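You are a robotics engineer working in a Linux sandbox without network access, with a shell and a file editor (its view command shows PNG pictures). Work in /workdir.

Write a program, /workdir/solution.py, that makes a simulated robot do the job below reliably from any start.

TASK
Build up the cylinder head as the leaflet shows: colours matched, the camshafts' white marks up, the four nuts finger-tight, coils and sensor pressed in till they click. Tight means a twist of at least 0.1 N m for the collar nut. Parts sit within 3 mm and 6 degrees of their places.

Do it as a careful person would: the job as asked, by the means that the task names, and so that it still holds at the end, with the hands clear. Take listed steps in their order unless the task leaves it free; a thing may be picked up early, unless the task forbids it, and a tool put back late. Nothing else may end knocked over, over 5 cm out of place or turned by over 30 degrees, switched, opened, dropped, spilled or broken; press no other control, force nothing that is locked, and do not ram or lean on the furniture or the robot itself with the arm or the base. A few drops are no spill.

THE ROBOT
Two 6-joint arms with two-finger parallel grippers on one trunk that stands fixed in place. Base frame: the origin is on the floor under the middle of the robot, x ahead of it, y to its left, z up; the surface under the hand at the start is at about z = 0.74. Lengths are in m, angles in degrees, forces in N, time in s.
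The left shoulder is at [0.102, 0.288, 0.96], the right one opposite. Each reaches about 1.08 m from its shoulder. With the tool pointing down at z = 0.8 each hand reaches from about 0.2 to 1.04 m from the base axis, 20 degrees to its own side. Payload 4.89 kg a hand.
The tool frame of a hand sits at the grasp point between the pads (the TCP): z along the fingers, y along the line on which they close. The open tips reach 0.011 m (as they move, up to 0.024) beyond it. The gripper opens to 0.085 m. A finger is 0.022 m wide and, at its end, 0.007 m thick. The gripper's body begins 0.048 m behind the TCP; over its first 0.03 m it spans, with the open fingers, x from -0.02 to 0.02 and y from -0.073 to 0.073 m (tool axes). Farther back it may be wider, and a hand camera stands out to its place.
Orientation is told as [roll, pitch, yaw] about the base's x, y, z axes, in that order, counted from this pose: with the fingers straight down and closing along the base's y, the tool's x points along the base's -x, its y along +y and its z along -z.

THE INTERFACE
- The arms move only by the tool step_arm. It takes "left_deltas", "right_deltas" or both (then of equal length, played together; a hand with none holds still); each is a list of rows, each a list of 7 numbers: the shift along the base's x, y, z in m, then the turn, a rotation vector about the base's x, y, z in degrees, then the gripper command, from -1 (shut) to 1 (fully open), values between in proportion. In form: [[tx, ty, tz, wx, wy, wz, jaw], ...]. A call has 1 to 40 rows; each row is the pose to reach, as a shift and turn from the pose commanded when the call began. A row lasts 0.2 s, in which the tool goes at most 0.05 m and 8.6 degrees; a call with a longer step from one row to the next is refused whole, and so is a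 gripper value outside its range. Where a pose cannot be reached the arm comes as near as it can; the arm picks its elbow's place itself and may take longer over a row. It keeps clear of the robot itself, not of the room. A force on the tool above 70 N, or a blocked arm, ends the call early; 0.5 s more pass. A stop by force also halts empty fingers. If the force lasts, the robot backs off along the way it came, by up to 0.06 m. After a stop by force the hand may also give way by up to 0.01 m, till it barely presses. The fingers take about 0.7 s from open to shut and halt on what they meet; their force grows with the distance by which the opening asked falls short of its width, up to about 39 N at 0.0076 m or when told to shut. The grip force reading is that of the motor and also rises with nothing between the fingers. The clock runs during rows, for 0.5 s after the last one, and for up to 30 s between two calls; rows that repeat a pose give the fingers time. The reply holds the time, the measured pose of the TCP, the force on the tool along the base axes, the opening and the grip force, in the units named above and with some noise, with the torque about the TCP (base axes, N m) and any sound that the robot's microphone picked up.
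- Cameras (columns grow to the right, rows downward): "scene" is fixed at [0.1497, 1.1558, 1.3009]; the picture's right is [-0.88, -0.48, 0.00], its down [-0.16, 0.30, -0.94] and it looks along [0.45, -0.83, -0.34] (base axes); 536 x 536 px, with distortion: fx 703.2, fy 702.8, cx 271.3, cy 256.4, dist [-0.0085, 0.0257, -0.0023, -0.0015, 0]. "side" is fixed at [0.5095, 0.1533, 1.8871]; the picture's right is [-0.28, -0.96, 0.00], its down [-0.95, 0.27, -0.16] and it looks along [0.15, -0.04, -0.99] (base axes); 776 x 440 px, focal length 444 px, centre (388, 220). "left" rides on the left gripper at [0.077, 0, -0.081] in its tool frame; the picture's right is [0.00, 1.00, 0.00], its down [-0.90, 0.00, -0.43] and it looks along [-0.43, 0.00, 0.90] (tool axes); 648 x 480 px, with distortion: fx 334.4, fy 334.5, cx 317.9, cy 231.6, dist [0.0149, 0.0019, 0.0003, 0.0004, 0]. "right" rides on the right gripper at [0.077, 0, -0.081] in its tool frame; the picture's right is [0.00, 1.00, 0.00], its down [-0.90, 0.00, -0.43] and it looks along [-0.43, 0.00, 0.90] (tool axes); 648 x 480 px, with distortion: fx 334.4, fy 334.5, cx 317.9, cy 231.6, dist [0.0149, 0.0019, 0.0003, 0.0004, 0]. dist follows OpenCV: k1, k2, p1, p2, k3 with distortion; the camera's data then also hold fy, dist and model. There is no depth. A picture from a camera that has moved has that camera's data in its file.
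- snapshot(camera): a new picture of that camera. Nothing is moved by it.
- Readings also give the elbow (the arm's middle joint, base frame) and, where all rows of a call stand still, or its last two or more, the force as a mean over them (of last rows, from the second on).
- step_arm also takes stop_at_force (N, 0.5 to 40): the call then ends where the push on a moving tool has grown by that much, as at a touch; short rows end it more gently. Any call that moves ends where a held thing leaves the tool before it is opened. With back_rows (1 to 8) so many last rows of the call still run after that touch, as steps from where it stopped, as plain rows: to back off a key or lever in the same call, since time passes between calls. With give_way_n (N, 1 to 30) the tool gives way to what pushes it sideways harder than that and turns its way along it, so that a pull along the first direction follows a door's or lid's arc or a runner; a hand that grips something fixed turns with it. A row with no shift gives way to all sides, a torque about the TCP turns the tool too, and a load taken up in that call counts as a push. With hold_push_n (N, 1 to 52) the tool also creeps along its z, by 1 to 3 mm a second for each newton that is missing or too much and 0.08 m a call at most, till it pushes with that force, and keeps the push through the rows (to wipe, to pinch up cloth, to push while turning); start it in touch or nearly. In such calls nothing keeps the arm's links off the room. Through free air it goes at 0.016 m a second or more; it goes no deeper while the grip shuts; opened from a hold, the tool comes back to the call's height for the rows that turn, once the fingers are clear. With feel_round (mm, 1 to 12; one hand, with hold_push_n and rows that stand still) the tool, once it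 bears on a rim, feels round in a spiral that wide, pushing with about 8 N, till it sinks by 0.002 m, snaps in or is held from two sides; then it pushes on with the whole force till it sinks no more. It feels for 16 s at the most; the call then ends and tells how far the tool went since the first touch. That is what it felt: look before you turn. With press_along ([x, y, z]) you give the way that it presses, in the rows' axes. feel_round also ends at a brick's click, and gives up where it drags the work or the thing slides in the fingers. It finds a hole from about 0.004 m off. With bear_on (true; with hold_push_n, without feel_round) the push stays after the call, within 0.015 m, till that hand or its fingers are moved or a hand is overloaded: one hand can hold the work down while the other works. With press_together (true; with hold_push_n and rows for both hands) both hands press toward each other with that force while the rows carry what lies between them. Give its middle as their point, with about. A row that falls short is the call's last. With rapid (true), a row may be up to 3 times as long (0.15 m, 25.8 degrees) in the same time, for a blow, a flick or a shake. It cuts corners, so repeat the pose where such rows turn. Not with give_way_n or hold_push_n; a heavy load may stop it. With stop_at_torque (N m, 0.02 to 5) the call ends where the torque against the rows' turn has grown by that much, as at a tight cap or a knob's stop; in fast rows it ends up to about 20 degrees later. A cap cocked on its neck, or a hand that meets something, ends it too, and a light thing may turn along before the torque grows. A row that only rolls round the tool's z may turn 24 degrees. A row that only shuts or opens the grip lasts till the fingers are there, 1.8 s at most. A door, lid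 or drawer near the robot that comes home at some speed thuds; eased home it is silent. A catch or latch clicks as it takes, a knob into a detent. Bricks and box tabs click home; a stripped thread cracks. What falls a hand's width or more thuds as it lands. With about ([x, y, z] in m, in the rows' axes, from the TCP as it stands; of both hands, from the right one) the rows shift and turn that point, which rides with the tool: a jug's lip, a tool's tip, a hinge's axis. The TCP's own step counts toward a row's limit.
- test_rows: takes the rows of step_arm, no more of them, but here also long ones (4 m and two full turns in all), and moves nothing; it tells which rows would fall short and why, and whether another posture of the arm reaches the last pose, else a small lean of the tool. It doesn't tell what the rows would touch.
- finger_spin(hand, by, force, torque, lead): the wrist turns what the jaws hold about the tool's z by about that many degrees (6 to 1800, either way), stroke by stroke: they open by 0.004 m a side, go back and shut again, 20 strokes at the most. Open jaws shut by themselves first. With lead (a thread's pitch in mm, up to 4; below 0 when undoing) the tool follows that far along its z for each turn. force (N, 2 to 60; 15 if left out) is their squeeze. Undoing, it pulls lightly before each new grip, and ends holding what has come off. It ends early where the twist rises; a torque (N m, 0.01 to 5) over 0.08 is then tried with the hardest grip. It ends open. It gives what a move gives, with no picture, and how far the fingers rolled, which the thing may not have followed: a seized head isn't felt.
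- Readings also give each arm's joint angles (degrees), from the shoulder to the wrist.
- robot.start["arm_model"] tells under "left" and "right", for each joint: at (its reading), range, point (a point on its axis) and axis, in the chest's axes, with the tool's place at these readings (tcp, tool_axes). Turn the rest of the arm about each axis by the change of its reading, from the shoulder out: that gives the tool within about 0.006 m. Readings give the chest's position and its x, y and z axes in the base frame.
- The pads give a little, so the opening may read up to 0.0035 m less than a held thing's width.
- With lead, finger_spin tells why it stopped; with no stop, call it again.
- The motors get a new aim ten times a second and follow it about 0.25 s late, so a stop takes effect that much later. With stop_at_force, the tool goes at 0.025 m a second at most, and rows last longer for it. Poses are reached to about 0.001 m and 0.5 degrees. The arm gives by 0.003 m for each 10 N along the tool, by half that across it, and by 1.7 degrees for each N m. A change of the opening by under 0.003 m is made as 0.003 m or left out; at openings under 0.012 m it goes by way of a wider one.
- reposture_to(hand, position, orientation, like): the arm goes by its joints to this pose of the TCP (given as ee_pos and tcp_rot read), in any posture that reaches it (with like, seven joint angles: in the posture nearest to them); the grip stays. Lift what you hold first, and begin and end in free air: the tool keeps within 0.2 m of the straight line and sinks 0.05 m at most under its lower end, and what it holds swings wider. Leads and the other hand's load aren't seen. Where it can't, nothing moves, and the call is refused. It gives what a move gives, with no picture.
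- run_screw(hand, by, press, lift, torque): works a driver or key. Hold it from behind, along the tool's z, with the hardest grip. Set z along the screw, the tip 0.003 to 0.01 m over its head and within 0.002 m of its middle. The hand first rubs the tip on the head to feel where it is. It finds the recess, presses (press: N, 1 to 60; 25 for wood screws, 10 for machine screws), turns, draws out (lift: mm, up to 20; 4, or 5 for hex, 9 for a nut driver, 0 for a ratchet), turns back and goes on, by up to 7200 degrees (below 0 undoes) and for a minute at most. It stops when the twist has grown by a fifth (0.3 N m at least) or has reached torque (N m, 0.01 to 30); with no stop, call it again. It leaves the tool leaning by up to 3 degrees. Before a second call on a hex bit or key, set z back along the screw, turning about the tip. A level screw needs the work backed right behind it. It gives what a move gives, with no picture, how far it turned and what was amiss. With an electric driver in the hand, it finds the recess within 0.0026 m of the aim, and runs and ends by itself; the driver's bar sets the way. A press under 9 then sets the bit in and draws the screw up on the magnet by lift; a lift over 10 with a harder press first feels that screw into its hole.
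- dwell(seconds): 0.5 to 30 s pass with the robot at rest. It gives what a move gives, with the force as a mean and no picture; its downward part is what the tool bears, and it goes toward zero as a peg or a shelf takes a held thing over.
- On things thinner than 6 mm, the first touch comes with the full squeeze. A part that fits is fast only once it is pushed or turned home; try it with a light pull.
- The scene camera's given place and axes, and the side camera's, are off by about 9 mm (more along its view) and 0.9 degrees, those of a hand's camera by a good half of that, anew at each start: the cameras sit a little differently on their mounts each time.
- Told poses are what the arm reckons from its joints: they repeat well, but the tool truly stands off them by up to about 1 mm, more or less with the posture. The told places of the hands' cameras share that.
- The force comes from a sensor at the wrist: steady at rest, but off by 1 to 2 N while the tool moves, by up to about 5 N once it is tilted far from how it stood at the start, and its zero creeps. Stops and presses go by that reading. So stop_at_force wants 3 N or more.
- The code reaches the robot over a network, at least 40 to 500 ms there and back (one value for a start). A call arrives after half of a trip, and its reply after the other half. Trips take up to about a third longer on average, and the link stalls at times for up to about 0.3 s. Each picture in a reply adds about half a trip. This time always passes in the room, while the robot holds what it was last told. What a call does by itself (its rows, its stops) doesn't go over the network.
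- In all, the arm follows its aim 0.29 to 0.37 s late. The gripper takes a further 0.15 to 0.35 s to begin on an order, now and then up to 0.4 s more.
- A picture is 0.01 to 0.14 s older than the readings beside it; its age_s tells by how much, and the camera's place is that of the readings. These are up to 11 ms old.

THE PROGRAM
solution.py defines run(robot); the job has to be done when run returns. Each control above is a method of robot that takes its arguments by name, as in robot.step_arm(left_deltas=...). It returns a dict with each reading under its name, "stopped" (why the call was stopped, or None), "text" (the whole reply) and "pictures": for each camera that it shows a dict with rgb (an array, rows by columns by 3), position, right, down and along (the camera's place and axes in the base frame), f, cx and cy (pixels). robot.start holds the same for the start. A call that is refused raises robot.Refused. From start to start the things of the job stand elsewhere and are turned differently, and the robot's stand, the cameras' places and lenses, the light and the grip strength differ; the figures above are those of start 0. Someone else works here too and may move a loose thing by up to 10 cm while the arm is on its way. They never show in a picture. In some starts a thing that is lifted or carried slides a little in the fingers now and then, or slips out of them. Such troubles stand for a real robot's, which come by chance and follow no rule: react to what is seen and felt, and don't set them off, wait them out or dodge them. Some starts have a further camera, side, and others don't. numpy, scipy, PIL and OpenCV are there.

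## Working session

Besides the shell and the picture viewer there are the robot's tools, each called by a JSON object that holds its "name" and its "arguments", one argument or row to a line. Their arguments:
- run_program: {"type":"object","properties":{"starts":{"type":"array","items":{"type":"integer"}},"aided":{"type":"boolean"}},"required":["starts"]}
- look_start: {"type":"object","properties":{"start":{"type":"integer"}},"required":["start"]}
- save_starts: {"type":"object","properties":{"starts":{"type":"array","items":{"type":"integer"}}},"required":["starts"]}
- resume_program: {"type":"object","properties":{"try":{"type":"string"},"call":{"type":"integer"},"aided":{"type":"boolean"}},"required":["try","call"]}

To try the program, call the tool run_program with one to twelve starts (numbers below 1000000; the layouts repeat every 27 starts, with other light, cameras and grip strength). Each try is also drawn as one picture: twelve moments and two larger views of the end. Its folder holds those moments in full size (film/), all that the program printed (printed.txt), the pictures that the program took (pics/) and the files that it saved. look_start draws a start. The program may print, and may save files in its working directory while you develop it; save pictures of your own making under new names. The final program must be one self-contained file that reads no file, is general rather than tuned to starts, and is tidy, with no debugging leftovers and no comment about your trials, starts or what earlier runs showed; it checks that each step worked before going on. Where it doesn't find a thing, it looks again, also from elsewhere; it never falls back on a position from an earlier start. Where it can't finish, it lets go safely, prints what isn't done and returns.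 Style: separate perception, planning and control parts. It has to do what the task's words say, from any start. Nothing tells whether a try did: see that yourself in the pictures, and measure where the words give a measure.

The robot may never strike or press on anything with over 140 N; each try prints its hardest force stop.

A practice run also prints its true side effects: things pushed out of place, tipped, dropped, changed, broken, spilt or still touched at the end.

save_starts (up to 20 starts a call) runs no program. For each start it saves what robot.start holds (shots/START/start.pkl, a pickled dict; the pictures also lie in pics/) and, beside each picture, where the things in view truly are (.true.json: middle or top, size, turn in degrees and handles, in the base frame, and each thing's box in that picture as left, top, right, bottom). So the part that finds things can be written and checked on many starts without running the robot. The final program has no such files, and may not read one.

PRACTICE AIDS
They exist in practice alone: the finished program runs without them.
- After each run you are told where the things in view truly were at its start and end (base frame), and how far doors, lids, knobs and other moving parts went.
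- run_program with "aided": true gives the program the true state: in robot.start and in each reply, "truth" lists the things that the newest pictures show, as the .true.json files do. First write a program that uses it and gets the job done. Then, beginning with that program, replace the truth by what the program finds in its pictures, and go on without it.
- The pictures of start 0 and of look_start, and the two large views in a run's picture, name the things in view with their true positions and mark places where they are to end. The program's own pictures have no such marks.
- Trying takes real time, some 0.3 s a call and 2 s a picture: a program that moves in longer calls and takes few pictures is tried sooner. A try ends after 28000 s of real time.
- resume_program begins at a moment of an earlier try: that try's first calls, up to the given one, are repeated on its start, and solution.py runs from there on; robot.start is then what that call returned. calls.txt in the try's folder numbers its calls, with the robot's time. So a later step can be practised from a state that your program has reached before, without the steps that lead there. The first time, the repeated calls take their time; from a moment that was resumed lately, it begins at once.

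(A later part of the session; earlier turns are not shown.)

```bash
cd /workdir; cat src/56_grasps.py
```

```text
def grasp(point, pitch, width, cost, lead=0.0, aside=0.0, frame=np.eye(3)):
    """A way to hold a part: the tool's pose in the part's frame, the part's width there and a cost.

    The pads close along the frame's y, and the fingers point along its -z, turned by pitch about y.
    The fingertips reach lead mm beyond the point, and the point lies aside mm off their middle.
    """
    R = frame @ turn(EY, pitch) @ TOOL_DOWN
    return pose(np.array(point) * MM + R @ [aside * MM, 0, lead * MM - fingertip(width * MM)], R), width * MM, cost


def upright_grasps(width, lows, pitches):
    """Grasps of a round part from above, with the fingertips' lower corners at these heights and costs."""
    return [grasp((0, 0, low + (11 - abs(aside)) * abs(np.sin(np.radians(pitch)))), pitch, width,
                  cost + (pitch / 22) ** 2, aside=aside)
            for low, cost in lows for pitch in pitches for aside in [np.clip(pitch / 6, -6, 6)]]


class Handling:
    """How a kind of part is held and fitted.

    spins are the turns about its z that leave it as it is, and skews the angles by which the pads may
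    meet it askew. stages are poses in which it may be put down on the way to its seat, the nearest to
    that first; from some it tips over. It is looked at in the hand at pauses mm above its entry, enters
    its seat from entry mm above, under a push in N, and is in once it stands less than stand mm above.
    A move that costs more than fair is better made by way of a stage.
    """

    def __init__(self, grasps, spins, stages, entry, stand, fair, skews=(0,), release=6.0, push=6.0, pauses=(8,)):
        holds, widths, costs = zip(*grasps)
        self.holds, self.widths, self.costs = np.array(holds), np.array(widths), np.array(costs)
        self.spins, self.skews = pose(R=turn(EZ, np.array(spins, float))), np.array(skews, float)
        self.stages, self.entry, self.stand = stages, entry * MM, stand * MM
        self.fair, self.release, self.push, self.pauses = fair, release * MM, push, np.array(pauses) * MM


ALL_ROUND = range(0, 360, 15)
SIDEWAYS = turn(EY, 90)


def tappet_handling(kind, width):
    grasps = upright_grasps(width, [(16.3, 0.0), (8, 0.3)], both_ways([0, 12, 24, 36, 46]))
    grasps += [grasp((0, 0, 17), pitch, width, 2.5, aside=aside) for pitch in both_ways([0, 6]) for aside in (-7, 0, 7)]
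    grasps += [grasp((0, 0, 12), pitch, width, 3.0 + 1 / lead, lead) for pitch in both_ways(range(45, 181, 15)) for lead in (1.5, 6)]
    grasps += [grasp((0, 0, 12), 0, 24, 4.0, lead, frame=turn(EX, way)) for way in (-90, 90) for lead in (-4, 4)]
    grasps += [grasp((0, 0, 7.7), 180, width, 3.0)]
    return Handling(grasps, ALL_ROUND, kind.rests, 15, 6, 2.8, both_ways([0, 10, 20]), push=8.0)


def camshaft_handling(kind):
    grasps = [grasp((0, 0, along), pitch, 18.4,
                    min(abs(roll) / 30, 2) ** 2 + abs(roll) / 300 + (pitch / 14) ** 2 + (8 - lead) / 6 + abs(along) / 6, lead,
                    frame=turn(EZ, roll) @ SIDEWAYS @ turn(EZ, flip))
              for roll in both_ways([0, 5, 10, 16, 24, 34, 46, *range(60, 181, 15)]) for flip in (0, 180)
              for pitch in both_ways([0, 5, 15] if abs(roll) < 65 else [0, 10]) for lead in (7, 4.5)
              for along in both_ways([0, 6] if pitch == 0 and lead == 7 else [0])]
    rolls = sorted(both_ways(range(25, 180, 25)), key=abs)
    stages = kind.rests[:2] + [rest @ pose(R=turn(EZ, roll)) for rest in kind.rests[:2] for roll in rolls]
    return Handling(grasps, [0], stages, 10, 4, 4.0, release=3.5, push=8.0)


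def bridge_handling():
    grasps = [grasp((0, along, low + 11 * abs(np.sin(np.radians(pitch)))), pitch, 20,
                    (pitch / 22) ** 2 + abs(along) / 25 + (along / 40) ** 4 + low / 15, frame=turn(EZ, 90))
              for pitch in both_ways([0, 12, 24, 36]) for along in both_ways([0, 22, 45, 60]) for low in (13.2, 8, 4)]
    grasps += [grasp((0, along, 10), pitch, 20, 5 + abs(along) / 25, 3 - abs(pitch) / 15, frame=turn(EY, roll) @ turn(EZ, 90))
               for roll in (0, 90, 180, 270) for pitch in both_ways([0, 20, 40, 50]) for along in both_ways([0, 16, 56])]
    grasps += [grasp((0, along, 10), 0, 20, 7 + abs(along) / 25, -3.5, frame=turn(EY, roll) @ turn(EZ, 90))
               for roll in (90, 180, 270) for along in both_ways([0, 12])]
    stages = [resting(0), resting(6.4, 50), resting(10, 0), resting(20.5, -40), resting(20, -90)]
    return Handling(grasps, [0, 180], stages, STUD_TOP - WALL_TOP, 5, 3.6, both_ways([0, 8, 16, 24, 32]), release=4.5)


def nut_handling():
    grasps = upright_grasps(14.4, [(5, 0.0)], both_ways([0, 2, 4, 6, 12, 24, 36, 46, 56]))
    grasps += [grasp((0, 0, 9), pitch, 14.4, 6.0, lead, 5 * np.sign(pitch)) for pitch in both_ways([68, 80, 92, 104]) for lead in (1, 4)]
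    grasps += [grasp((0, 0, 2), pitch, 17.4, 7.0, lead) for pitch in both_ways(range(90, 181, 15)) for lead in (2, 5)]
    stages = [resting(0), resting(8, 65), resting(11, 55), resting(12, -8), resting(17, -28), resting(14, -90)]
    return Handling(grasps, ALL_ROUND, stages, 9.5, 8.7, 3.0, both_ways([0, 12]), push=4.0)


def stem_handling(kind, width, start, middle, entry, stem, along_stem, pauses):
    """For a part that lies on the bench and goes upright into a hole."""
    grasps = [grasp((0, 0, start), pitch, width, (pitch / 40) ** 2) for pitch in both_ways([0, 15, 30, 37, 45, 52])]
    grasps += [grasp((0, 0, middle), pitch, width, 1.0, 5) for pitch in both_ways([65, 78, 90, 102, 115, 128])]
    grasps += [grasp((0, 0, z), pitch, stem, 4.0 + 1 / lead, lead)
               for z in along_stem for pitch in both_ways([65, 90, 115, 135]) for lead in (2, 4)]
    return Handling(grasps, ALL_ROUND, [kind.rests[0], kind.rests[2]], entry, 6, 4.8, both_ways([0, 12, 24]), pauses=pauses)


HANDLING = {TAPPETS["blue"]: tappet_handling(TAPPETS["blue"], 28), TAPPETS["red"]: tappet_handling(TAPPETS["red"], 25),
            **{kind: camshaft_handling(kind) for kind in CAMSHAFTS.values()}, BRIDGE: bridge_handling(), NUT: nut_handling(),
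            SENSOR: stem_handling(SENSOR, 23.6, 24.5, 29, 20, 14, (6,), (8,)),
            COIL: stem_handling(COIL, 30, 78, 85, 29, 19.5, (12, 28, 45, 62), (52, 8))}
ROLLING_GRASPS = [grasp((0, 0, z), pitch, width, cost + (pitch / 14) ** 2, 5, frame=SIDEWAYS @ turn(EZ, flip))
                  for z, width, cost, pitches in ((0, 18.4, 0.0, [0, 10, 20]), (114, 52, 1.0, [0]))
                  for pitch in both_ways(pitches) for flip in (0, 180)]
DRAGGING_HOLDS = np.array([grasp((0, 0, z), pitch, 18.4, 0.0, 5, frame=turn(EZ, roll) @ SIDEWAYS @ turn(EZ, flip))[0]
                           for z in (-93, 0, 92.6) for pitch in both_ways([0, 15, 30]) for roll in range(0, 360, 12) for flip in (0, 180)])


class Move:
    """A planned transfer of a part by one arm. It is taken at a tool pose, and then held at hold in its own frame.

    A final move ends in the part's seat.
    """

    def __init__(self, arm, cost, hold, width, take, opening, goal, final):
        self.arm, self.cost, self.hold, self.width = arm, cost, hold, width
        self.take, self.opening, self.goal, self.final = take, opening, goal, final


def drawn_back(poses, height, slanting=18 * MM):
    """Tool poses this much higher. The first stretch lies in the plane of the pads, so that they slide off a part."""
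    across, slanting = poses[..., :3, 1], min(height, slanting)
    return shifted(poses, slanting * unit(EZ - across[..., 2:] * across) + (height - slanting) * EZ)


def rate(arm, poses, opening, obstacles, rise, slanting=0.0):
    """The costs of coming down to these tool poses from this much higher; infinite where it can't be done."""
    planner, body = arm.planner, hand_body(round(opening, 3))
    costs = np.full(len(poses), np.inf)
    lean = angle_between(poses[:, :3, 2], -EZ)
    keep = np.flatnonzero((lean < 66) & planner.reaches(poses, 3 * MM) & planner.reaches(shifted(poses, rise * EZ), MM))
    room = np.full(len(poses), 4 * MM)
    for height in np.unique([0.0, 0.008, 0.018, 0.032, 0.05, max(rise, 0.05)]):
        if len(keep):
            path = planner.drawn_in(drawn_back(poses[keep], height, slanting), 2 * MM)
            room[keep] = np.minimum(room[keep], planner.clearance(path, body, obstacles, 4 * MM))
            keep = keep[room[keep] > -1.2 * MM]
    joints, spare, _ = arm.kinematics.solve(poses[keep])
    costs[keep] = (lean[keep] / 50 + (1 - room[keep] / (4 * MM)) / 2 + np.maximum(-room[keep], 0) / MM
                   + np.maximum(0.04 - spare, 0) / 0.06 + np.maximum(6 * MM - spare, 0) / MM + np.maximum(spare - 0.54, 0) / 0.05
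                   + np.abs(joints[:, 5]) / 400 + np.maximum(np.abs(joints[:, 5]) - 150, 0) / 40)
    return costs + arm.misgivings(poses, 0.012)


class Choices:
    """The cheapest tool pose for each way to hold a part that lies at T, worked out when first asked for."""

    def __init__(self, arm, kind, T, obstacles, taking, seated=False):
        self.arm, self.handling, self.T, self.obstacles = arm, HANDLING[kind], T, obstacles
        self.kind, self.taking, self.seated, self.known = kind, taking, seated, {}
        self.own = moved(kind.solids, T)

    def __getitem__(self, style):
        if style not in self.known:
            self.known[style] = self.taken(style) if self.taking else self.left(style)
        return self.known[style]

    def taken(self, style):
        handling, width = self.handling, self.handling.widths[style]
        pads = pose((fingertip(width) - 4 * MM) * EZ)
        skews = pads @ pose(R=turn(EX, handling.skews)) @ inverse(pads)
        spins = np.repeat(handling.spins, len(skews), axis=0)
        poses = self.T @ spins @ handling.holds[style] @ np.tile(skews, (len(handling.spins), 1, 1))
        extra = np.tile((handling.skews / 9) ** 2, len(handling.spins))
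        options = []
        for gap, cost in ((16 * MM, 0.0), (9 * MM, 0.6), (5 * MM, 2.0)):
            costs = rate(self.arm, poses, width + gap, self.obstacles + self.own, 0.02, 18 * MM) + extra + cost
            best = np.argmin(costs)
            options.append((costs[best], self.T @ spins[best], poses[best], width + gap))
            if costs[best] < 1.0 + cost:
                break
        return min(options, key=lambda option: option[0])

    def left(self, style):
        handling, hold = self.handling, self.handling.holds[style]
        poses = self.T @ handling.spins @ hold
        rise = handling.entry + 0.012 if self.seated else 0.02
        costs = rate(self.arm, poses, handling.widths[style] + handling.release, self.obstacles, rise)
        costs += self.seated * (angle_between(poses[:, :3, 2], -EZ) / 50) ** 2
        if self.seated and self.kind is NUT:
            lean = angle_between(hold[:3, 2], -EZ)
            costs += np.abs(self.arm.kinematics.solve(poses)[0][:, 5]) / 100 + (lean / 4 if lean < 7 else np.inf)
        best = np.argmin(costs)
        return costs[best], self.T @ handling.spins[best]


def cheapest_move(picks, drops, limit=np.inf):
    """The cheapest transfer between two sets of choices of one arm, or None."""
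    handling, best = picks.handling, None
    for style in np.argsort(handling.costs, kind="stable"):
        cost = handling.costs[style]
        if cost >= limit:
            break
        if cost + picks.known.get(style, [0])[0] < limit and cost + drops[style][0] < limit \
                and cost + drops[style][0] + picks[style][0] < limit:
            limit = cost + drops[style][0] + picks[style][0]
            _, T, take, opening = picks[style]
            best = Move(picks.arm, limit, handling.holds[style], handling.widths[style], take, opening, drops[style][1], drops.seated)
    return best


def surroundings(scene, arms, arm, *without):
    """What an arm has to keep clear of while the other one is parked."""
    return scene.obstacles(*without) + [solid for other in arms if other is not arm for solid in other.solids(other.parking)]


def plan_reach(scene, arms, thing, poses, opening, extra=0.0):
    """The arm and the one of these tool poses at a part in the head that suit best; or None."""
    options = [(rate(arm, poses, opening, surroundings(scene, arms, arm, thing), 0.02) + extra + 0.3 * i, arm) for i, arm in enumerate(arms)]
    costs, arm = min(options, key=lambda option: option[0].min())
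    return (arm, poses[np.argmin(costs)]) if np.isfinite(costs.min()) else None


def plan_press(scene, arms, thing):
    """The arm and its tool pose with the shut fingertips on top of a part that sits home; or None."""
    top = place(scene.head @ thing.seat.pose, thing.kind.skin[:, 2].max() * EZ)
    turns = orientations((0, 6, 12), 15)
    poses = pose(top - fingertip(0.0) * turns[:, :, 2], turns)
    return plan_reach(scene, arms, thing, poses, 0.0, angle_between(turns[:, :, 2], -EZ) / 4)


def plan_spin(scene, arms, thing):
    """The arm and its tool pose with the open fingers round a nut that stands on its stud; or None."""
    handling = HANDLING[NUT]
    holds = (handling.spins[:, None] @ handling.holds[handling.costs < 0.1]).reshape(-1, 4, 4)
    poses = pose(place(scene.head, thing.seat.pose[:3, 3]) * [1, 1, 0] + thing.pose[2, 3] * EZ) @ holds
    return plan_reach(scene, arms, thing, poses, 0.024, angle_between(poses[:, :3, 2], -EZ) / 4)


def plan_roll(scene, arms, thing):
    """The arm, its opening and its tool poses in a stroke that rolls a seated camshaft towards marks up; or None."""
    roll = signed_angle(thing.pose[:3, 0], EZ, thing.pose[:3, 2])
    leans, best, least = np.arange(-45.0, 46.0, 3.0), None, np.inf
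    for limit, arm, (hold, width, cost) in product((40, 20, 10), arms, ROLLING_GRASPS):
        stroke = np.linspace(0, np.clip(roll, -limit, limit), int(min(abs(roll), limit) / 4) + 2)
        poses = thing.pose @ pose(R=turn(EZ, roll + np.add.outer(leans, stroke).ravel())) @ hold
        cost += abs(roll / stroke[-1]) + 0.3 * arms.index(arm)
        if cost < least:
            costs = rate(arm, poses, width + 5 * MM, surroundings(scene, arms, arm, thing), 0.02, 18 * MM)
            costs = cost + costs.reshape(len(leans), -1).max(1)
            if costs.min() < least:
                best, least = (arm, width + 5 * MM, np.split(poses, len(leans))[np.argmin(costs)]), costs.min()
    return best


def easily_taken(scene, arms, thing, T):
    """Whether a hand would have ample room to take a part that lay at T."""
    handling = HANDLING[thing.kind]
    for arm, width in product(arms, np.unique(handling.widths)):
        poses = (T @ handling.spins[::2, None] @ handling.holds[handling.widths == width]).reshape(-1, 4, 4)
        obstacles = surroundings(scene, arms, arm, thing) + moved(thing.kind.solids, T)
        if rate(arm, poses, width + 16 * MM, obstacles, 0.02, 18 * MM).min() < 1.8:
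            return True
    return False


def sliding_ways(scene, thing):
    """The level shifts by which a part can slide, with their costs. The more room it has at the end, the better."""
    skin, solids = place(thing.pose, thing.kind.skin), scene.solids(thing)
    lengths, ways = np.arange(0.0, 0.25, 0.01), []
    for way in turn(EZ, heading(thing.pose[:3, :3] @ thing.kind.axis) + np.arange(0, 360, 15)) @ EX:
        tracks = skin + lengths[:, None, None] * way
        room = np.min([solid.distance(tracks).min(1) for solid in solids], axis=0)
        inside = scene.to_edge(tracks).min(1)
        free = np.logical_and.accumulate((room > min(room[0], 0.0) - 3 * MM) & (inside > min(inside[0] - 2 * MM, 0.04)))
        costs = lengths / 0.05 + np.maximum(0.025 - room, 0.0) / 0.006
        ways += [(costs[i], lengths[i] * way) for i in np.flatnonzero(free)[2::2]]
    return sorted(ways, key=lambda option: option[0])


def pushing_poses(thing, way):
    """Tool poses with the shut fingertips behind a part that is to go this way, and their costs."""
    skin, turns = place(thing.pose, thing.kind.skin) - thing.middle, orientations((0, 15, 30, 45), 30)
    aside = np.cross(EZ, way)
    rear = skin[np.abs(skin @ aside) < 9 * MM]
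    rear = rear[rear @ way < np.min(rear @ way) + 8 * MM]
    heights = np.linspace(rear[:, 2].min() + 3 * MM, rear[:, 2].max() - 4 * MM, 3)
    tips = thing.middle + (grid([np.min(rear @ way) / MM - 15], [-7, 0, 7], heights / MM) * MM) @ np.array([way, aside, EZ])
    poses = pose(tips[:, None] - fingertip(0.0) * turns[:, :, 2], turns).reshape(-1, 4, 4)
    return poses, np.repeat(np.abs((tips - thing.middle) @ aside) / 0.01 + (tips[:, 2] - tips[:, 2].min()) / 0.01, len(turns))


def plan_stroke(scene, arms, thing, shift):
    """The arm, its opening, its first tool pose and its shift that slide a part so far; or None.

    A camshaft is dragged by a grip if it can be, and all else is pushed with the shut fingers.
    """
    means = [(0.0, *pushing_poses(thing, unit(shift)), shift + 8 * MM * unit(shift))]
    if thing.kind in CAMSHAFTS.values():
        means.insert(0, (28 * MM, thing.pose @ DRAGGING_HOLDS, 0.0, shift))
    for (opening, poses, extra, stroke), arm in product(means, arms):
        obstacles = surroundings(scene, arms, arm, thing)
        costs = extra + rate(arm, poses, opening, obstacles + thing.solids, 0.02, 18 * MM)
        for i in np.argsort(costs)[:min(30, np.isfinite(costs).sum())]:
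            way = shifted(np.tile(poses[i], (12, 1, 1)), np.linspace(0, 1, 12)[:, None] * stroke)
            if np.isfinite(rate(arm, way, opening, obstacles, 0.02, 18 * MM)).all():
                return arm, opening, poses[i], stroke
    return None


def plan_shove(scene, arms, thing):
    """The stroke that slides a part to where it can be taken, or else to where it has most room; or None."""
    ways, cramped = [shift for _, shift in sliding_ways(scene, thing)], []
    for shift in ways:
        if len(cramped) < 40 and all(np.linalg.norm(shift - other) > 0.015 for other in cramped):
            plan = easily_taken(scene, arms, thing, shifted(thing.pose, shift)) and plan_stroke(scene, arms, thing, shift)
            if plan:
                return plan
            cramped.append(shift)
    return next(filter(None, (plan_stroke(scene, arms, thing, shift) for shift in cramped)), None)


def plan_move(scene, arms, thing, seat):
    """The move that brings a part to its seat, or else to a place from which it gets there better; or None."""
    kind, handling = thing.kind, HANDLING[thing.kind]

    def choices(T, taking, seated=False):
        return {arm: Choices(arm, kind, T, surroundings(scene, arms, arm, thing), taking, seated) for arm in arms}

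    def cheapest(sources, targets, limit):
        best = None
        for arm in arms:
            best = cheapest_move(sources[arm], targets[arm], best.cost - 0.3 if best else limit) or best
        return best

    picks, seats = choices(thing.pose, True), choices(scene.head @ seat.pose, False, True)
    direct = cheapest(picks, seats, np.inf)
    if direct and (direct.cost < handling.fair or thing.seat):
        return direct
    if not any(np.isfinite(picks[arm][style][0]) for style in range(len(handling.holds)) for arm in arms):
        return None
    best, total = None, direct.cost - 1.0 if direct else np.inf
    ready = sum(stage[2, :3] @ handling.stages[0][2, :3] > 0.99 for stage in handling.stages)
    for T in (T for stage in handling.stages[:ready] for T in stopovers(scene, arms, thing, stage)):
        first = cheapest(picks, choices(T, False), np.inf)
        second = first and cheapest(choices(T, True), seats, total)
        if second and second.cost + first.cost / 5 < total:
            best, total = first, second.cost + first.cost / 5
            if second.cost < handling.fair - 1.0:
                break
    if best or direct:
        return best or direct
    for stage in handling.stages[ready:]:
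        for T in stopovers(scene, arms, thing, stage, 2):
            first = cheapest(picks, choices(T, False), np.inf)
            if first:
                return first
    return None


def plan_put_down(scene, arms, arm, thing, hold, width):
    """A pose on the bench in which the arm can leave the part as it holds it; or None."""
    handling, obstacles = HANDLING[thing.kind], surroundings(scene, arms, arm, thing)
    for stage in handling.stages:
        for T in stopovers(scene, [arm], thing, stage):
            poses = T @ handling.spins
            costs = rate(arm, poses @ hold, width + handling.release, obstacles, 0.02)
            if np.isfinite(costs.min()):
                return poses[np.argmin(costs)]
    return None


def stopovers(scene, arms, thing, rest, count=5):
    """Poses in which a part may be put down in this rest, the handiest first. A level camshaft goes into the cradle."""
    if thing.kind in CAMSHAFTS.values() and abs(rest[2, 2]) < 0.01:
        return cradle_places(scene, thing, rest)
    return bench_places(scene, arms, thing, rest, count)


def cradle_places(scene, thing, rest):
    for cradle, y, yaw in product(scene.loose(CRADLE), ROW_Y.values(), (0, 180)):
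        T = cradle.pose @ pose(y * MM * EY, turn(EZ, yaw)) @ rest
        if min(solid.distance(place(T, thing.kind.skin)).min() for solid in scene.solids(thing, cradle)) > 5 * MM:
            yield T


def bench_places(scene, arms, thing, rest, count):
    kind, spots = thing.kind, scene.free_spots(0.035)
    if not len(spots):
        return
    reach = np.array([np.linalg.norm((spots - arm.kinematics.shoulder)[:, :2], axis=1) for arm in arms])
    solids = scene.solids(thing)
    room = np.min([solid.distance(spots + 0.01 * EZ) for solid in solids], axis=0)
    costs = np.abs(reach.max(0) - 0.6) / 0.15 - np.minimum(room, 0.09) / 0.03 - np.minimum(scene.to_edge(spots), 0.1) / 0.04
    for _ in range(count):
        spot = spots[np.argmin(costs)]
        costs[np.linalg.norm(spots - spot, axis=1) < 0.08] += 10
        for yaw in [0] if abs(rest[2, 2]) > 0.999 and kind is not BRIDGE else range(0, 360, 45):
            T = pose(spot, turn(EZ, yaw)) @ pose(-place(rest, kind.middle) * [1, 1, 0]) @ rest
            points = place(T, kind.skin)
            if min(solid.distance(points).min() for solid in solids) > 0.015 and scene.to_edge(points).min() > 0.02:
                yield T
```

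```bash
cd /workdir; cat src/38_scene.py src/36_finding.py
```

```text
class Scene:
    """What is known of the bench: the head's pose and all things."""

    def __init__(self, head):
        self.head, self.things, self.bench = head, [], None

    @property
    def level(self):
        return self.head[2, 3] - DECK_HEIGHT * MM

    def solids(self, *without):
        return moved(HEAD.solids, self.head) + solids_of(thing for thing in self.things if thing not in without)

    def obstacles(self, *without):
        """The solids, the bench, and walls round the zone, since nothing is known of what lies beyond."""
        (left, right), (_, back), height = ZONE[0], ZONE[1], (-400, 215)
        bounds = [box((-2000, 2000), (-2000, 2000), (-400, -DECK_HEIGHT)), box((-2000, 2000), (back, 2000), height),
                  box((-2000, left), (-200, back), height), box((right, 2000), (-200, back), height)]
        return moved(bounds, self.head) + self.solids(*without)

    def loose(self, kind):
        return [thing for thing in self.things if thing.kind is kind and thing.seat is None]

    def missing(self, kind):
        return kind.count - sum(thing.kind is kind for thing in self.things)

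    def search(self, views):
        """Adds the missing things that the views show lying on the bench."""
        survey = Survey(views, self.head, self.things)
        for thing in survey.complete()[len(self.things):]:
            self.add(thing, views)
        if self.bench is None:
            self.bench = survey.bench()

    def add(self, thing, views):
        if thing.kind in PARTS:
            thing.pose = refit_lengthwise(thing.kind, thing.pose, views, self.solids(), 3 * MM).pose
        if thing.kind in CAMSHAFTS.values():
            thing.pose = with_marks(thing.kind, thing.pose, views, self.solids())
        self.things.append(thing)
        for seat in SEATS:
            if seat.kind is thing.kind and not self.part_in(seat) and seat.holds(inverse(self.head) @ thing.pose):
                thing.seat = seat

    def part_in(self, seat):
        return next((thing for thing in self.things if thing.seat is seat), None)

    def fallen(self, kind, views, centres):
        """The likeliest candidates for a missing part, lying in any way round these points."""
        survey = Survey(views, self.head, self.things)
        starts = [thing.pose for thing in survey.tinted_parts() + survey.left_overs() if thing.kind is kind and thing.quality > 0.4]
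        starts += [self.head @ T for seat in SEATS if not self.part_in(seat) for T in seat.pockets(kind)]
        found = [thing for near in centres
                 for thing in Dragnet(survey, near, lambda places: self.to_edge(places) > -0.02).candidates(kind, starts)]
        return sorted(found, key=lambda thing: -thing.quality)

    def track(self, thing, views, slack=4 * MM, sway=None):
        """Fits a thing anew. Tells whether it is still about where it was."""
        others = self.solids(thing)
        fit = refit_lengthwise(thing.kind, thing.pose, views, others, slack, sway)
        log('      track', thing.kind.name, len(views), round(fit.quality, 2), fit.count, fit.x)  #dev
        if fit.support < 12 or fit.quality < thing.kind.plausible:
            return False
        thing.pose, thing.quality = fit.pose, fit.quality
        if thing.kind in CAMSHAFTS.values():
            thing.pose = with_marks(thing.kind, thing.pose, views, others)
        return True

    def refresh(self, thing, views):
        """Takes anew the pose of a thing that may have been nudged, if the views show it well."""
        if np.mean([view.shows(place(thing.pose, thing.kind.skin)).mean() for view in views]) > 0.5:
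            fit = refit(thing.kind, thing.pose, views, self.solids(thing), 5 * MM)
            if fit.quality > 0.6:
                thing.pose = fit.pose

    def bears(self, thing):
        """Whether a thing rests on the bench or on something else, and neither floats nor lies sunk."""
        skin = place(thing.pose, thing.kind.skin)
        height = skin[:, 2].min() - self.level
        return height > -4 * MM and min(height, *(solid.distance(skin).min() for solid in self.solids(thing))) < 5 * MM

    def forget_gone(self, views):
        """Forgets the loose things in whose places the views show the bare bench, and gives them."""
        gone = []
        for thing in [thing for thing in self.things if thing.seat is None and thing.kind is not LEAFLET]:
            others, skin = self.solids(thing), place(thing.pose, thing.kind.skin[::3])
            seeing = [view for view in views if view.shows(skin, others, 10).mean() > 0.7]
            shown = [view.tints["bench"][view.covered(thing.solids, -2 * MM)] for view in seeing]
            if shown and np.concatenate(shown + [[0]]).mean() > 0.6 and refit(thing.kind, thing.pose, seeing, others).quality < 0.3:
                gone.append(thing)
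        self.things = [thing for thing in self.things if thing not in gone]
        return gone

    def sits(self, thing, views):
        """Whether the views show a part in its seat, and the right way up. Takes a camshaft's roll anew."""
        kind, others = thing.kind, self.solids(thing)
        if kind in CAMSHAFTS.values():
            thing.pose = with_marks(kind, thing.pose, views, others)
            if any(other.kind is BRIDGE and other.seat for other in self.things):
                return True
        fit, *wrong = (Fit(views, kind, free_moves(T, kind.middle), (1.5, 1.5, 1.0, 2, 2, 1), (4, 3, 2), others)
                       for T in (thing.pose, *kind.mistakable(thing.pose)))
        log('      sits', thing.seat.name, len(views), round(fit.quality, 2), fit.count, round(fit.merit), [round(w.merit) for w in wrong], fit.x)  #dev
        if fit.quality < 0.35 or max(other.merit for other in wrong) > 1.2 * fit.merit + 3:
            return False
        return thing.seat.holds(inverse(self.head) @ fit.pose)

    def head_in(self, view, others):
        """The head's pose as this view has it, which also takes out the arm's own errors."""
        fit = Fit([view], HEAD, free_moves(self.head, np.zeros(3)), (2, 2, 0.5, 0.15, 0.15, 0.3), (4, 3, 2), others)
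        return fit.pose if fit.support > 50 and fit.quality > 0.4 else self.head

    def to_edge(self, points):
        """How far inside the bench's outline these points lie."""
        corners = self.bench[:, 0]
        inwards = unit(np.roll(corners, -1, axis=0) - corners)[:, ::-1] * [-1, 1]
        return dot(points[..., None, :2] - corners, inwards).min(-1)

    def free_spots(self, margin):
        """Points on the bench that lie at least this far from its edges and from everything on it."""
        points = zone_points(self.head, 20)
        points = points[self.to_edge(points) > margin]
        room = np.min([solid.distance(points + 0.01 * EZ) for solid in self.solids()], axis=0)
        return points[room > margin]


def with_marks(kind, T, views, others):
    """A camshaft's pose, rolled about its axis to where its white marks show, or else the noses of its lobes."""
    rolls = np.arange(-180.0, 180.0, 3.0)
    poses = T @ pose(R=turn(EZ, rolls))
    along = grid([9.6], [0], range(-10, 11, 4)) * MM
    scores, counts = np.zeros(len(rolls)), np.zeros(len(rolls))
    for view in views:
        points = place(poses, along)
        shown = view.shows(points, others) & (dot(unit(view.eye - points), poses[:, None, :3, 0]) > 0.3)
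        colours = view.sample(view.project(points))
        scores += np.sum(shown * colours.min(-1) / (colours.max(-1) + 10), axis=1)
        counts += shown.sum(1)
    whiteness = np.where(counts > 2, scores / np.maximum(counts, 1), 0.0)
    whiteness = np.mean([np.roll(whiteness, shift) for shift in range(-3, 4)], axis=0)
    if whiteness.max() < 0.62:
        matches = [[Match(view, kind.noses, rolled, 2, others) for view in views] for rolled in poses]
        merits = [sum(match.agreement(rolled) - 0.35 * len(match.points) for match in row) for rolled, row in zip(poses, matches)]
        merits = uniform_filter1d(np.array(merits) - 1.5 * counts + 3.0 * (np.abs(rolls) < 8), 5, mode="wrap")
        return poses[np.argmax(merits)] if counts.any() else T
    start, marks = poses[np.argmax(whiteness)], Model(kind.solids, kind.marks)
    return Fit(views, marks, lambda x: start @ pose(R=turn(EZ, x[0])), (10,), (3, 2), others).pose


def held_pose(kind, hold, view):
    """The tool's pose in the frame of the part that it holds, fitted from about hold; None if the part doesn't show."""
    sag = turn(EY, np.degrees(np.arctan2(-view.tool[2, 0], -view.tool[2, 2])))
    pads = pose((fingertip(0.025) - 6 * MM) * EZ, sag)

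    def fitted(spread, start=0.0):
        return Fit([view], kind, lambda x: view.tool @ pads @ small_move(x) @ inverse(pads) @ inverse(hold), spread, (6, 4, 3, 2), start=start)

    fit = fitted((0.7, 0.3, 0.7, 0.4, 1.5, 0.4))
    slid = max((fitted((0.8, 0.4, 3.0, 1.0, 5.0, 1.0), np.array([across, 0, down, 0, angle, 0]))
                for across, down, angle in product((-4, 0, 4), (-3, 0, 3, 6, 10), (-10, 0, 10))), key=lambda fit: fit.merit)
    log('in hand', fit.x, 'q', round(fit.quality, 2), fit.count, round(fit.merit), 'wide', slid.x, round(slid.quality, 2), slid.count, round(slid.merit))  #dev
    if slid.merit > 1.4 * fit.merit + 3:
        log('SLID', slid.x)  #dev
        fit = slid
    return inverse(fit.pose) @ view.tool if fit.quality > 0.33 else None


class Thing:
    """One thing in the scene. A part that has a seat sits in the head, and is finished once nothing is left to do on it."""

    def __init__(self, kind, T, quality=1.0):
        self.kind, self.pose, self.quality, self.seat, self.finished = kind, T, quality, None, False

    @property
    def solids(self):
        return moved(self.kind.solids, self.pose)

    @property
    def middle(self):
        return place(self.pose, self.kind.middle)

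    def overlaps(self, other):
        if np.linalg.norm(self.middle - other.middle) > self.kind.radius + other.kind.radius:
            return False
        return any(solid.distance(np.array([core.frame[:3, 3] for core in b.solids])).min() < -1.5 * MM
                   for a, b in ((self, other), (other, self)) for solid in a.solids)


def solids_of(things):
    return [solid for thing in things for solid in thing.solids]


def free_moves(T, centre):
    """The poses that lie shifted from T and turned about a point of the thing, along and about the base's axes."""
    pivot = pose(place(T, centre))
    rest = inverse(pivot) @ T
    return lambda x: pivot @ small_move(x) @ rest


def reaches_for(views, point, slack):
    """Search widths in pixels, narrowing from this slack."""
    first = np.clip(slack / min(view.pixel_size(point) for view in views), 2.0, 16.0)
    return np.geomspace(first, 2.0, 2 + int(np.log(first / 2) / 0.5))


def refit(kind, T, views, others, slack=4 * MM, sway=None):
    """A thing's pose, fitted anew from about T."""
    sway = kind.sway if sway is None else sway
    side = 2 * slack / MM
    spread = (side, side, sway, sway, sway, np.degrees(2 * slack / kind.radius))
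    return Fit(views, kind, free_moves(T, kind.middle), spread, reaches_for(views, T[:3, 3], slack), others)


def refit_lengthwise(kind, T, views, others, slack=4 * MM, sway=None):
    """Like refit, but a long part, most of whose edges don't tell a shift along it, is also tried so shifted."""
    fit = refit(kind, T, views, others, slack, sway)
    shifts = both_ways([8, 16, 24, 32]) if kind.radius > 0.04 else ()
    fits = [refit(kind, fit.pose @ pose(shift * MM * kind.axis), views, others, slack, sway) for shift in shifts]
    return max([fit] + fits, key=lambda other: other.merit + (other is fit) * (3 + 0.04 * fit.count))


def likeliest(kind, fits):
    """The thing that the best of these fits stands for."""
    fit = max(fits, key=lambda fit: fit.merit * (1.0 if kind.lies_as_usual(fit.pose) else 0.9))
    return Thing(kind, fit.pose, fit.support / (fit.count + 10))


def zone_points(head, step):
    """Points on the bench all over the zone round the head."""
    return place(head, grid(*(np.arange(low + step / 2, high, step) for low, high in ZONE), [-DECK_HEIGHT]) * MM)


class Survey:
    """Finds things on the bench in a set of views. things are those whose places are known."""

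    def __init__(self, views, head, things):
        self.views, self.head, self.level = views, head, head[2, 3] - DECK_HEIGHT * MM
        self.things, self.known, self.open = [], moved(HEAD.solids, head), {}
        for view in views:
            self.open[view] = ~view.covered(view.screens + self.known, 1.5 * MM)
            self.open[view][[0, -1]] = self.open[view][:, [0, -1]] = False
        self.add(things)

    def add(self, things):
        self.things += things
        self.known += solids_of(things)
        for view in self.views:
            self.open[view] &= ~view.covered(solids_of(things), 1.5 * MM)

    def missing(self, kind):
        return kind.count - sum(thing.kind is kind for thing in self.things)

    def complete(self):
        """The known things and all others that the views show."""
        if self.missing(LEAFLET):
            self.find_leaflet()
        candidates = self.tinted_parts()
        self.accept(candidates, 0.5)
        self.accept([thing for thing in candidates if thing.kind in CAMSHAFTS.values()], 0.38)
        for kind in (BLOCK, CRADLE):
            if self.missing(kind):
                self.find_wooden(kind)
        self.accept([thing for thing in candidates if thing.kind.share], 0.38)
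        self.accept(self.left_overs(), 0.58)
        return self.things

    def accept(self, candidates, least):
        """Takes on the best candidates that get in nothing's way."""
        for thing in sorted(candidates, key=lambda thing: -thing.quality):
            if thing.quality > least and self.missing(thing.kind) and self.admits(thing):
                self.add([thing])

    def admits(self, thing):
        """Whether a candidate has its tint, gets in nothing's way and is not a picture on the leaflet."""
        skin, middle = place(thing.pose, thing.kind.skin), place(inverse(self.head), thing.middle)
        height = skin[:, 2].min() - self.level
        leaflet = solids_of(other for other in self.things if other.kind is LEAFLET)
        if height < -12 * MM or any(map(thing.overlaps, self.things)) or any(solid.distance(middle) < -5 * MM for solid in HEAD.solids):
            return False
        if height > 5 * MM and any(solid.distance(skin).min() < 12 * MM for solid in leaflet):
            return False
        tinted = [view.tints[thing.kind.tint][view.covered(thing.solids) & ~view.covered(view.screens)] for view in self.seeing(thing.middle)]
        return np.concatenate(tinted + [[0]]).mean() >= thing.kind.share

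    def seeing(self, point):
        return [view for view in self.views if view.shows(point[None], self.known, -30)[0]]

    def votes(self, tint, points, views):
        """Whether the views show the tint at these points, from -1 to 1; 0 where none shows the point."""
        votes, voters = 0.0, 0.0
        for view in views:
            cells = view.cells(view.project(points))
            voters = voters + self.open[view][cells]
            votes = votes + self.open[view][cells] * (2.0 * view.tints[tint][cells] - 1)
        return votes / np.maximum(voters, 1)

    def tint_scores(self, kind, poses, views):
        """How well the tints at a kind's spots agree with each of these poses, from -1 to 1."""
        total = sum(weight * self.votes(tint, place(poses, points), views).mean(1) for tint, points, weight in kind.spots)
        return total / sum(abs(weight) for _, _, weight in kind.spots)

    def in_zone(self, points):
        local = place(inverse(self.head), points)[..., :2] / MM
        return ((local > ZONE[:, 0]) & (local < ZONE[:, 1])).all(-1)

    def sweep(self, kind, places, yaws):
        """Finds a large thing by trying it at all these places and headings."""
        poses = pose(places[:, None], turn(EZ, yaws)[None]).reshape(-1, 4, 4)
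        scores = np.concatenate([self.tint_scores(kind, batch, self.views)
                                 for batch in np.array_split(poses, len(poses) // 2000 + 1)])

        def fitted(T):
            fit = refit(kind, T, self.views, self.known, 8 * MM)
            return Thing(kind, fit.pose, fit.quality * self.tint_scores(kind, fit.pose[None], self.views)[0])

        found = []
        while len(found) < 5 and scores.max() > 0.25:
            best = poses[np.argmax(scores)]
            scores[(np.linalg.norm(poses[:, :3, 3] - best[:3, 3], axis=1) < 0.03 * (1 + len(found)))] = -1
            found.append(fitted(best))
        if found:
            best = max(found, key=lambda thing: thing.quality)
            found += [fitted(best.pose @ pose(0.015 * way)) for way in (EX, -EX, EY, -EY)]
            self.add([thing for thing in [max(found, key=lambda thing: thing.quality)] if thing.quality > 0.22])

    def find_leaflet(self):
        places = place(self.head, grid(range(-210, 211, 14), range(100, 440, 12), [-DECK_HEIGHT]) * MM)
        self.sweep(LEAFLET, places, heading(self.head[:3, 0]) + np.arange(-28, 29, 4.0))

    def find_wooden(self, kind):
        places = zone_points(self.head, 11)
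        near = places[:, None] + grid([-22, 0, 22], [-22, 0, 22], [kind.mark[2] / MM]) * MM
        places = places[self.votes("wood", near, self.views).mean(1) > -0.4]
        if len(places):
            self.sweep(kind, places, np.arange(0, 180, 7.5))

    def seeds(self, view, mask, least, most):
        """The middles of the mask's blobs that measure between these areas in square mm."""
        size = (view.eye[2] - self.level) / view.focal[0]
        mask = cv2.morphologyEx(np.uint8(mask & self.open[view]), cv2.MORPH_CLOSE, disc(6 * MM / size))
        found = []
        for pixels in blobs(mask, 4):
            area = len(pixels) * (view.pixel_size(view.on_level(pixels.mean(0), self.level)) / MM) ** 2
            if least < area < most:
                found.append(pixels.mean(0))
        return found

    def guesses(self, kind, view, pixel, mark, rests):
        """The likeliest poses of a thing whose mark shows at this pixel."""
        for rest in rests:
            height = place(rest, mark)[2]
            point = view.on_level(pixel, self.level + height)
            if not self.in_zone(point):
                continue
            yaws = np.arange(0.0, 360.0, 4.0)
            poses = pose(point, turn(EZ, yaws)) @ pose(R=rest[:3, :3]) @ pose(-mark)
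            if abs(rest[2, 2]) > 0.9 and kind is not BRIDGE:
                yield from poses[[0, 7]] if kind is NUT else poses[:1]
            elif not kind.spots:
                yield from poses[::10]
            else:
                scores = self.tint_scores(kind, poses, [view])
                scores = (np.roll(scores, 1) + 2 * scores + np.roll(scores, -1)) / 4
                peaks = np.flatnonzero((scores >= np.roll(scores, 1)) & (scores > np.roll(scores, -1))
                                       & (scores > max(scores.max() - 0.4, 0.25)))
                yield from poses[peaks[np.argsort(-scores[peaks])[:3]]]

    def attempt(self, kind, view, pixel, mark, rests):
        """The best fit, if any, of a kind to a blob, checked in all views."""
        fits = [refit(kind, T, [view], self.known) for T in self.guesses(kind, view, pixel, mark, rests)]
        fits = sorted((fit for fit in fits if fit.quality > 0.3 and fit.count > 15), key=lambda fit: -fit.support)[:3]
        fits = [refit(kind, fit.pose, [view] + [v for v in self.seeing(place(fit.pose, kind.middle)) if v is not view],
                      self.known, max(3, kind.sway) * MM) for fit in fits]
        return [likeliest(kind, fits)] if fits else []

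    def tinted_parts(self):
        """Candidates for the missing parts, resting as usual, at the blobs of their tints."""
        candidates = []
        for view in self.views:
            for tint, least, most in SEED_AREAS:
                kinds = [kind for kind in PARTS if kind.tint == tint and self.missing(kind)]
                for pixel in self.seeds(view, view.tints[tint], least, most) if kinds else ():
                    sure = solids_of(thing for thing in candidates if thing.quality > 0.62)
                    if not hidden(view.eye, view.on_level(pixel, self.level)[None], sure).any():
                        candidates += [thing for kind in kinds
                                       for thing in self.attempt(kind, view, pixel, kind.mark, kind.rests[:kind.usual])]
        return candidates

    def left_overs(self):
        """Candidates for the missing small parts, resting in any way, on whatever else is not bench."""
        kinds, candidates = [kind for kind in PARTS if self.missing(kind) and kind.radius < 0.07], []
        for view in self.views if kinds else ():
            left_over = cv2.morphologyEx(np.uint8(~view.tints["bench"] & self.open[view]), cv2.MORPH_OPEN, disc(3))
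            for pixel in self.seeds(view, left_over > 0, 60, 4500):
                candidates += [thing for kind in kinds for thing in self.attempt(kind, view, pixel, kind.middle, kind.rests)]
        return candidates

    def bench(self):
        """The outline of what the views show of the bench within the zone."""
        points = zone_points(self.head, 10)
        near = points[:, None] + grid([-4, 4], [-4, 4], [0]) * MM
        green = (self.votes("bench", near, self.views) > 0.5).all(1).reshape(-1, round(np.ptp(ZONE[0]) / 10))
        green = cv2.morphologyEx(np.uint8(green), cv2.MORPH_OPEN, np.ones((3, 3), np.uint8))
        return cv2.convexHull(np.float32(points[green.ravel() > 0, :2]))


SEED_AREAS = (("blue", 30, 1600), ("red", 30, 1600), ("green", 60, 1600), ("brass", 15, 500), ("hole", 12, 130))
```

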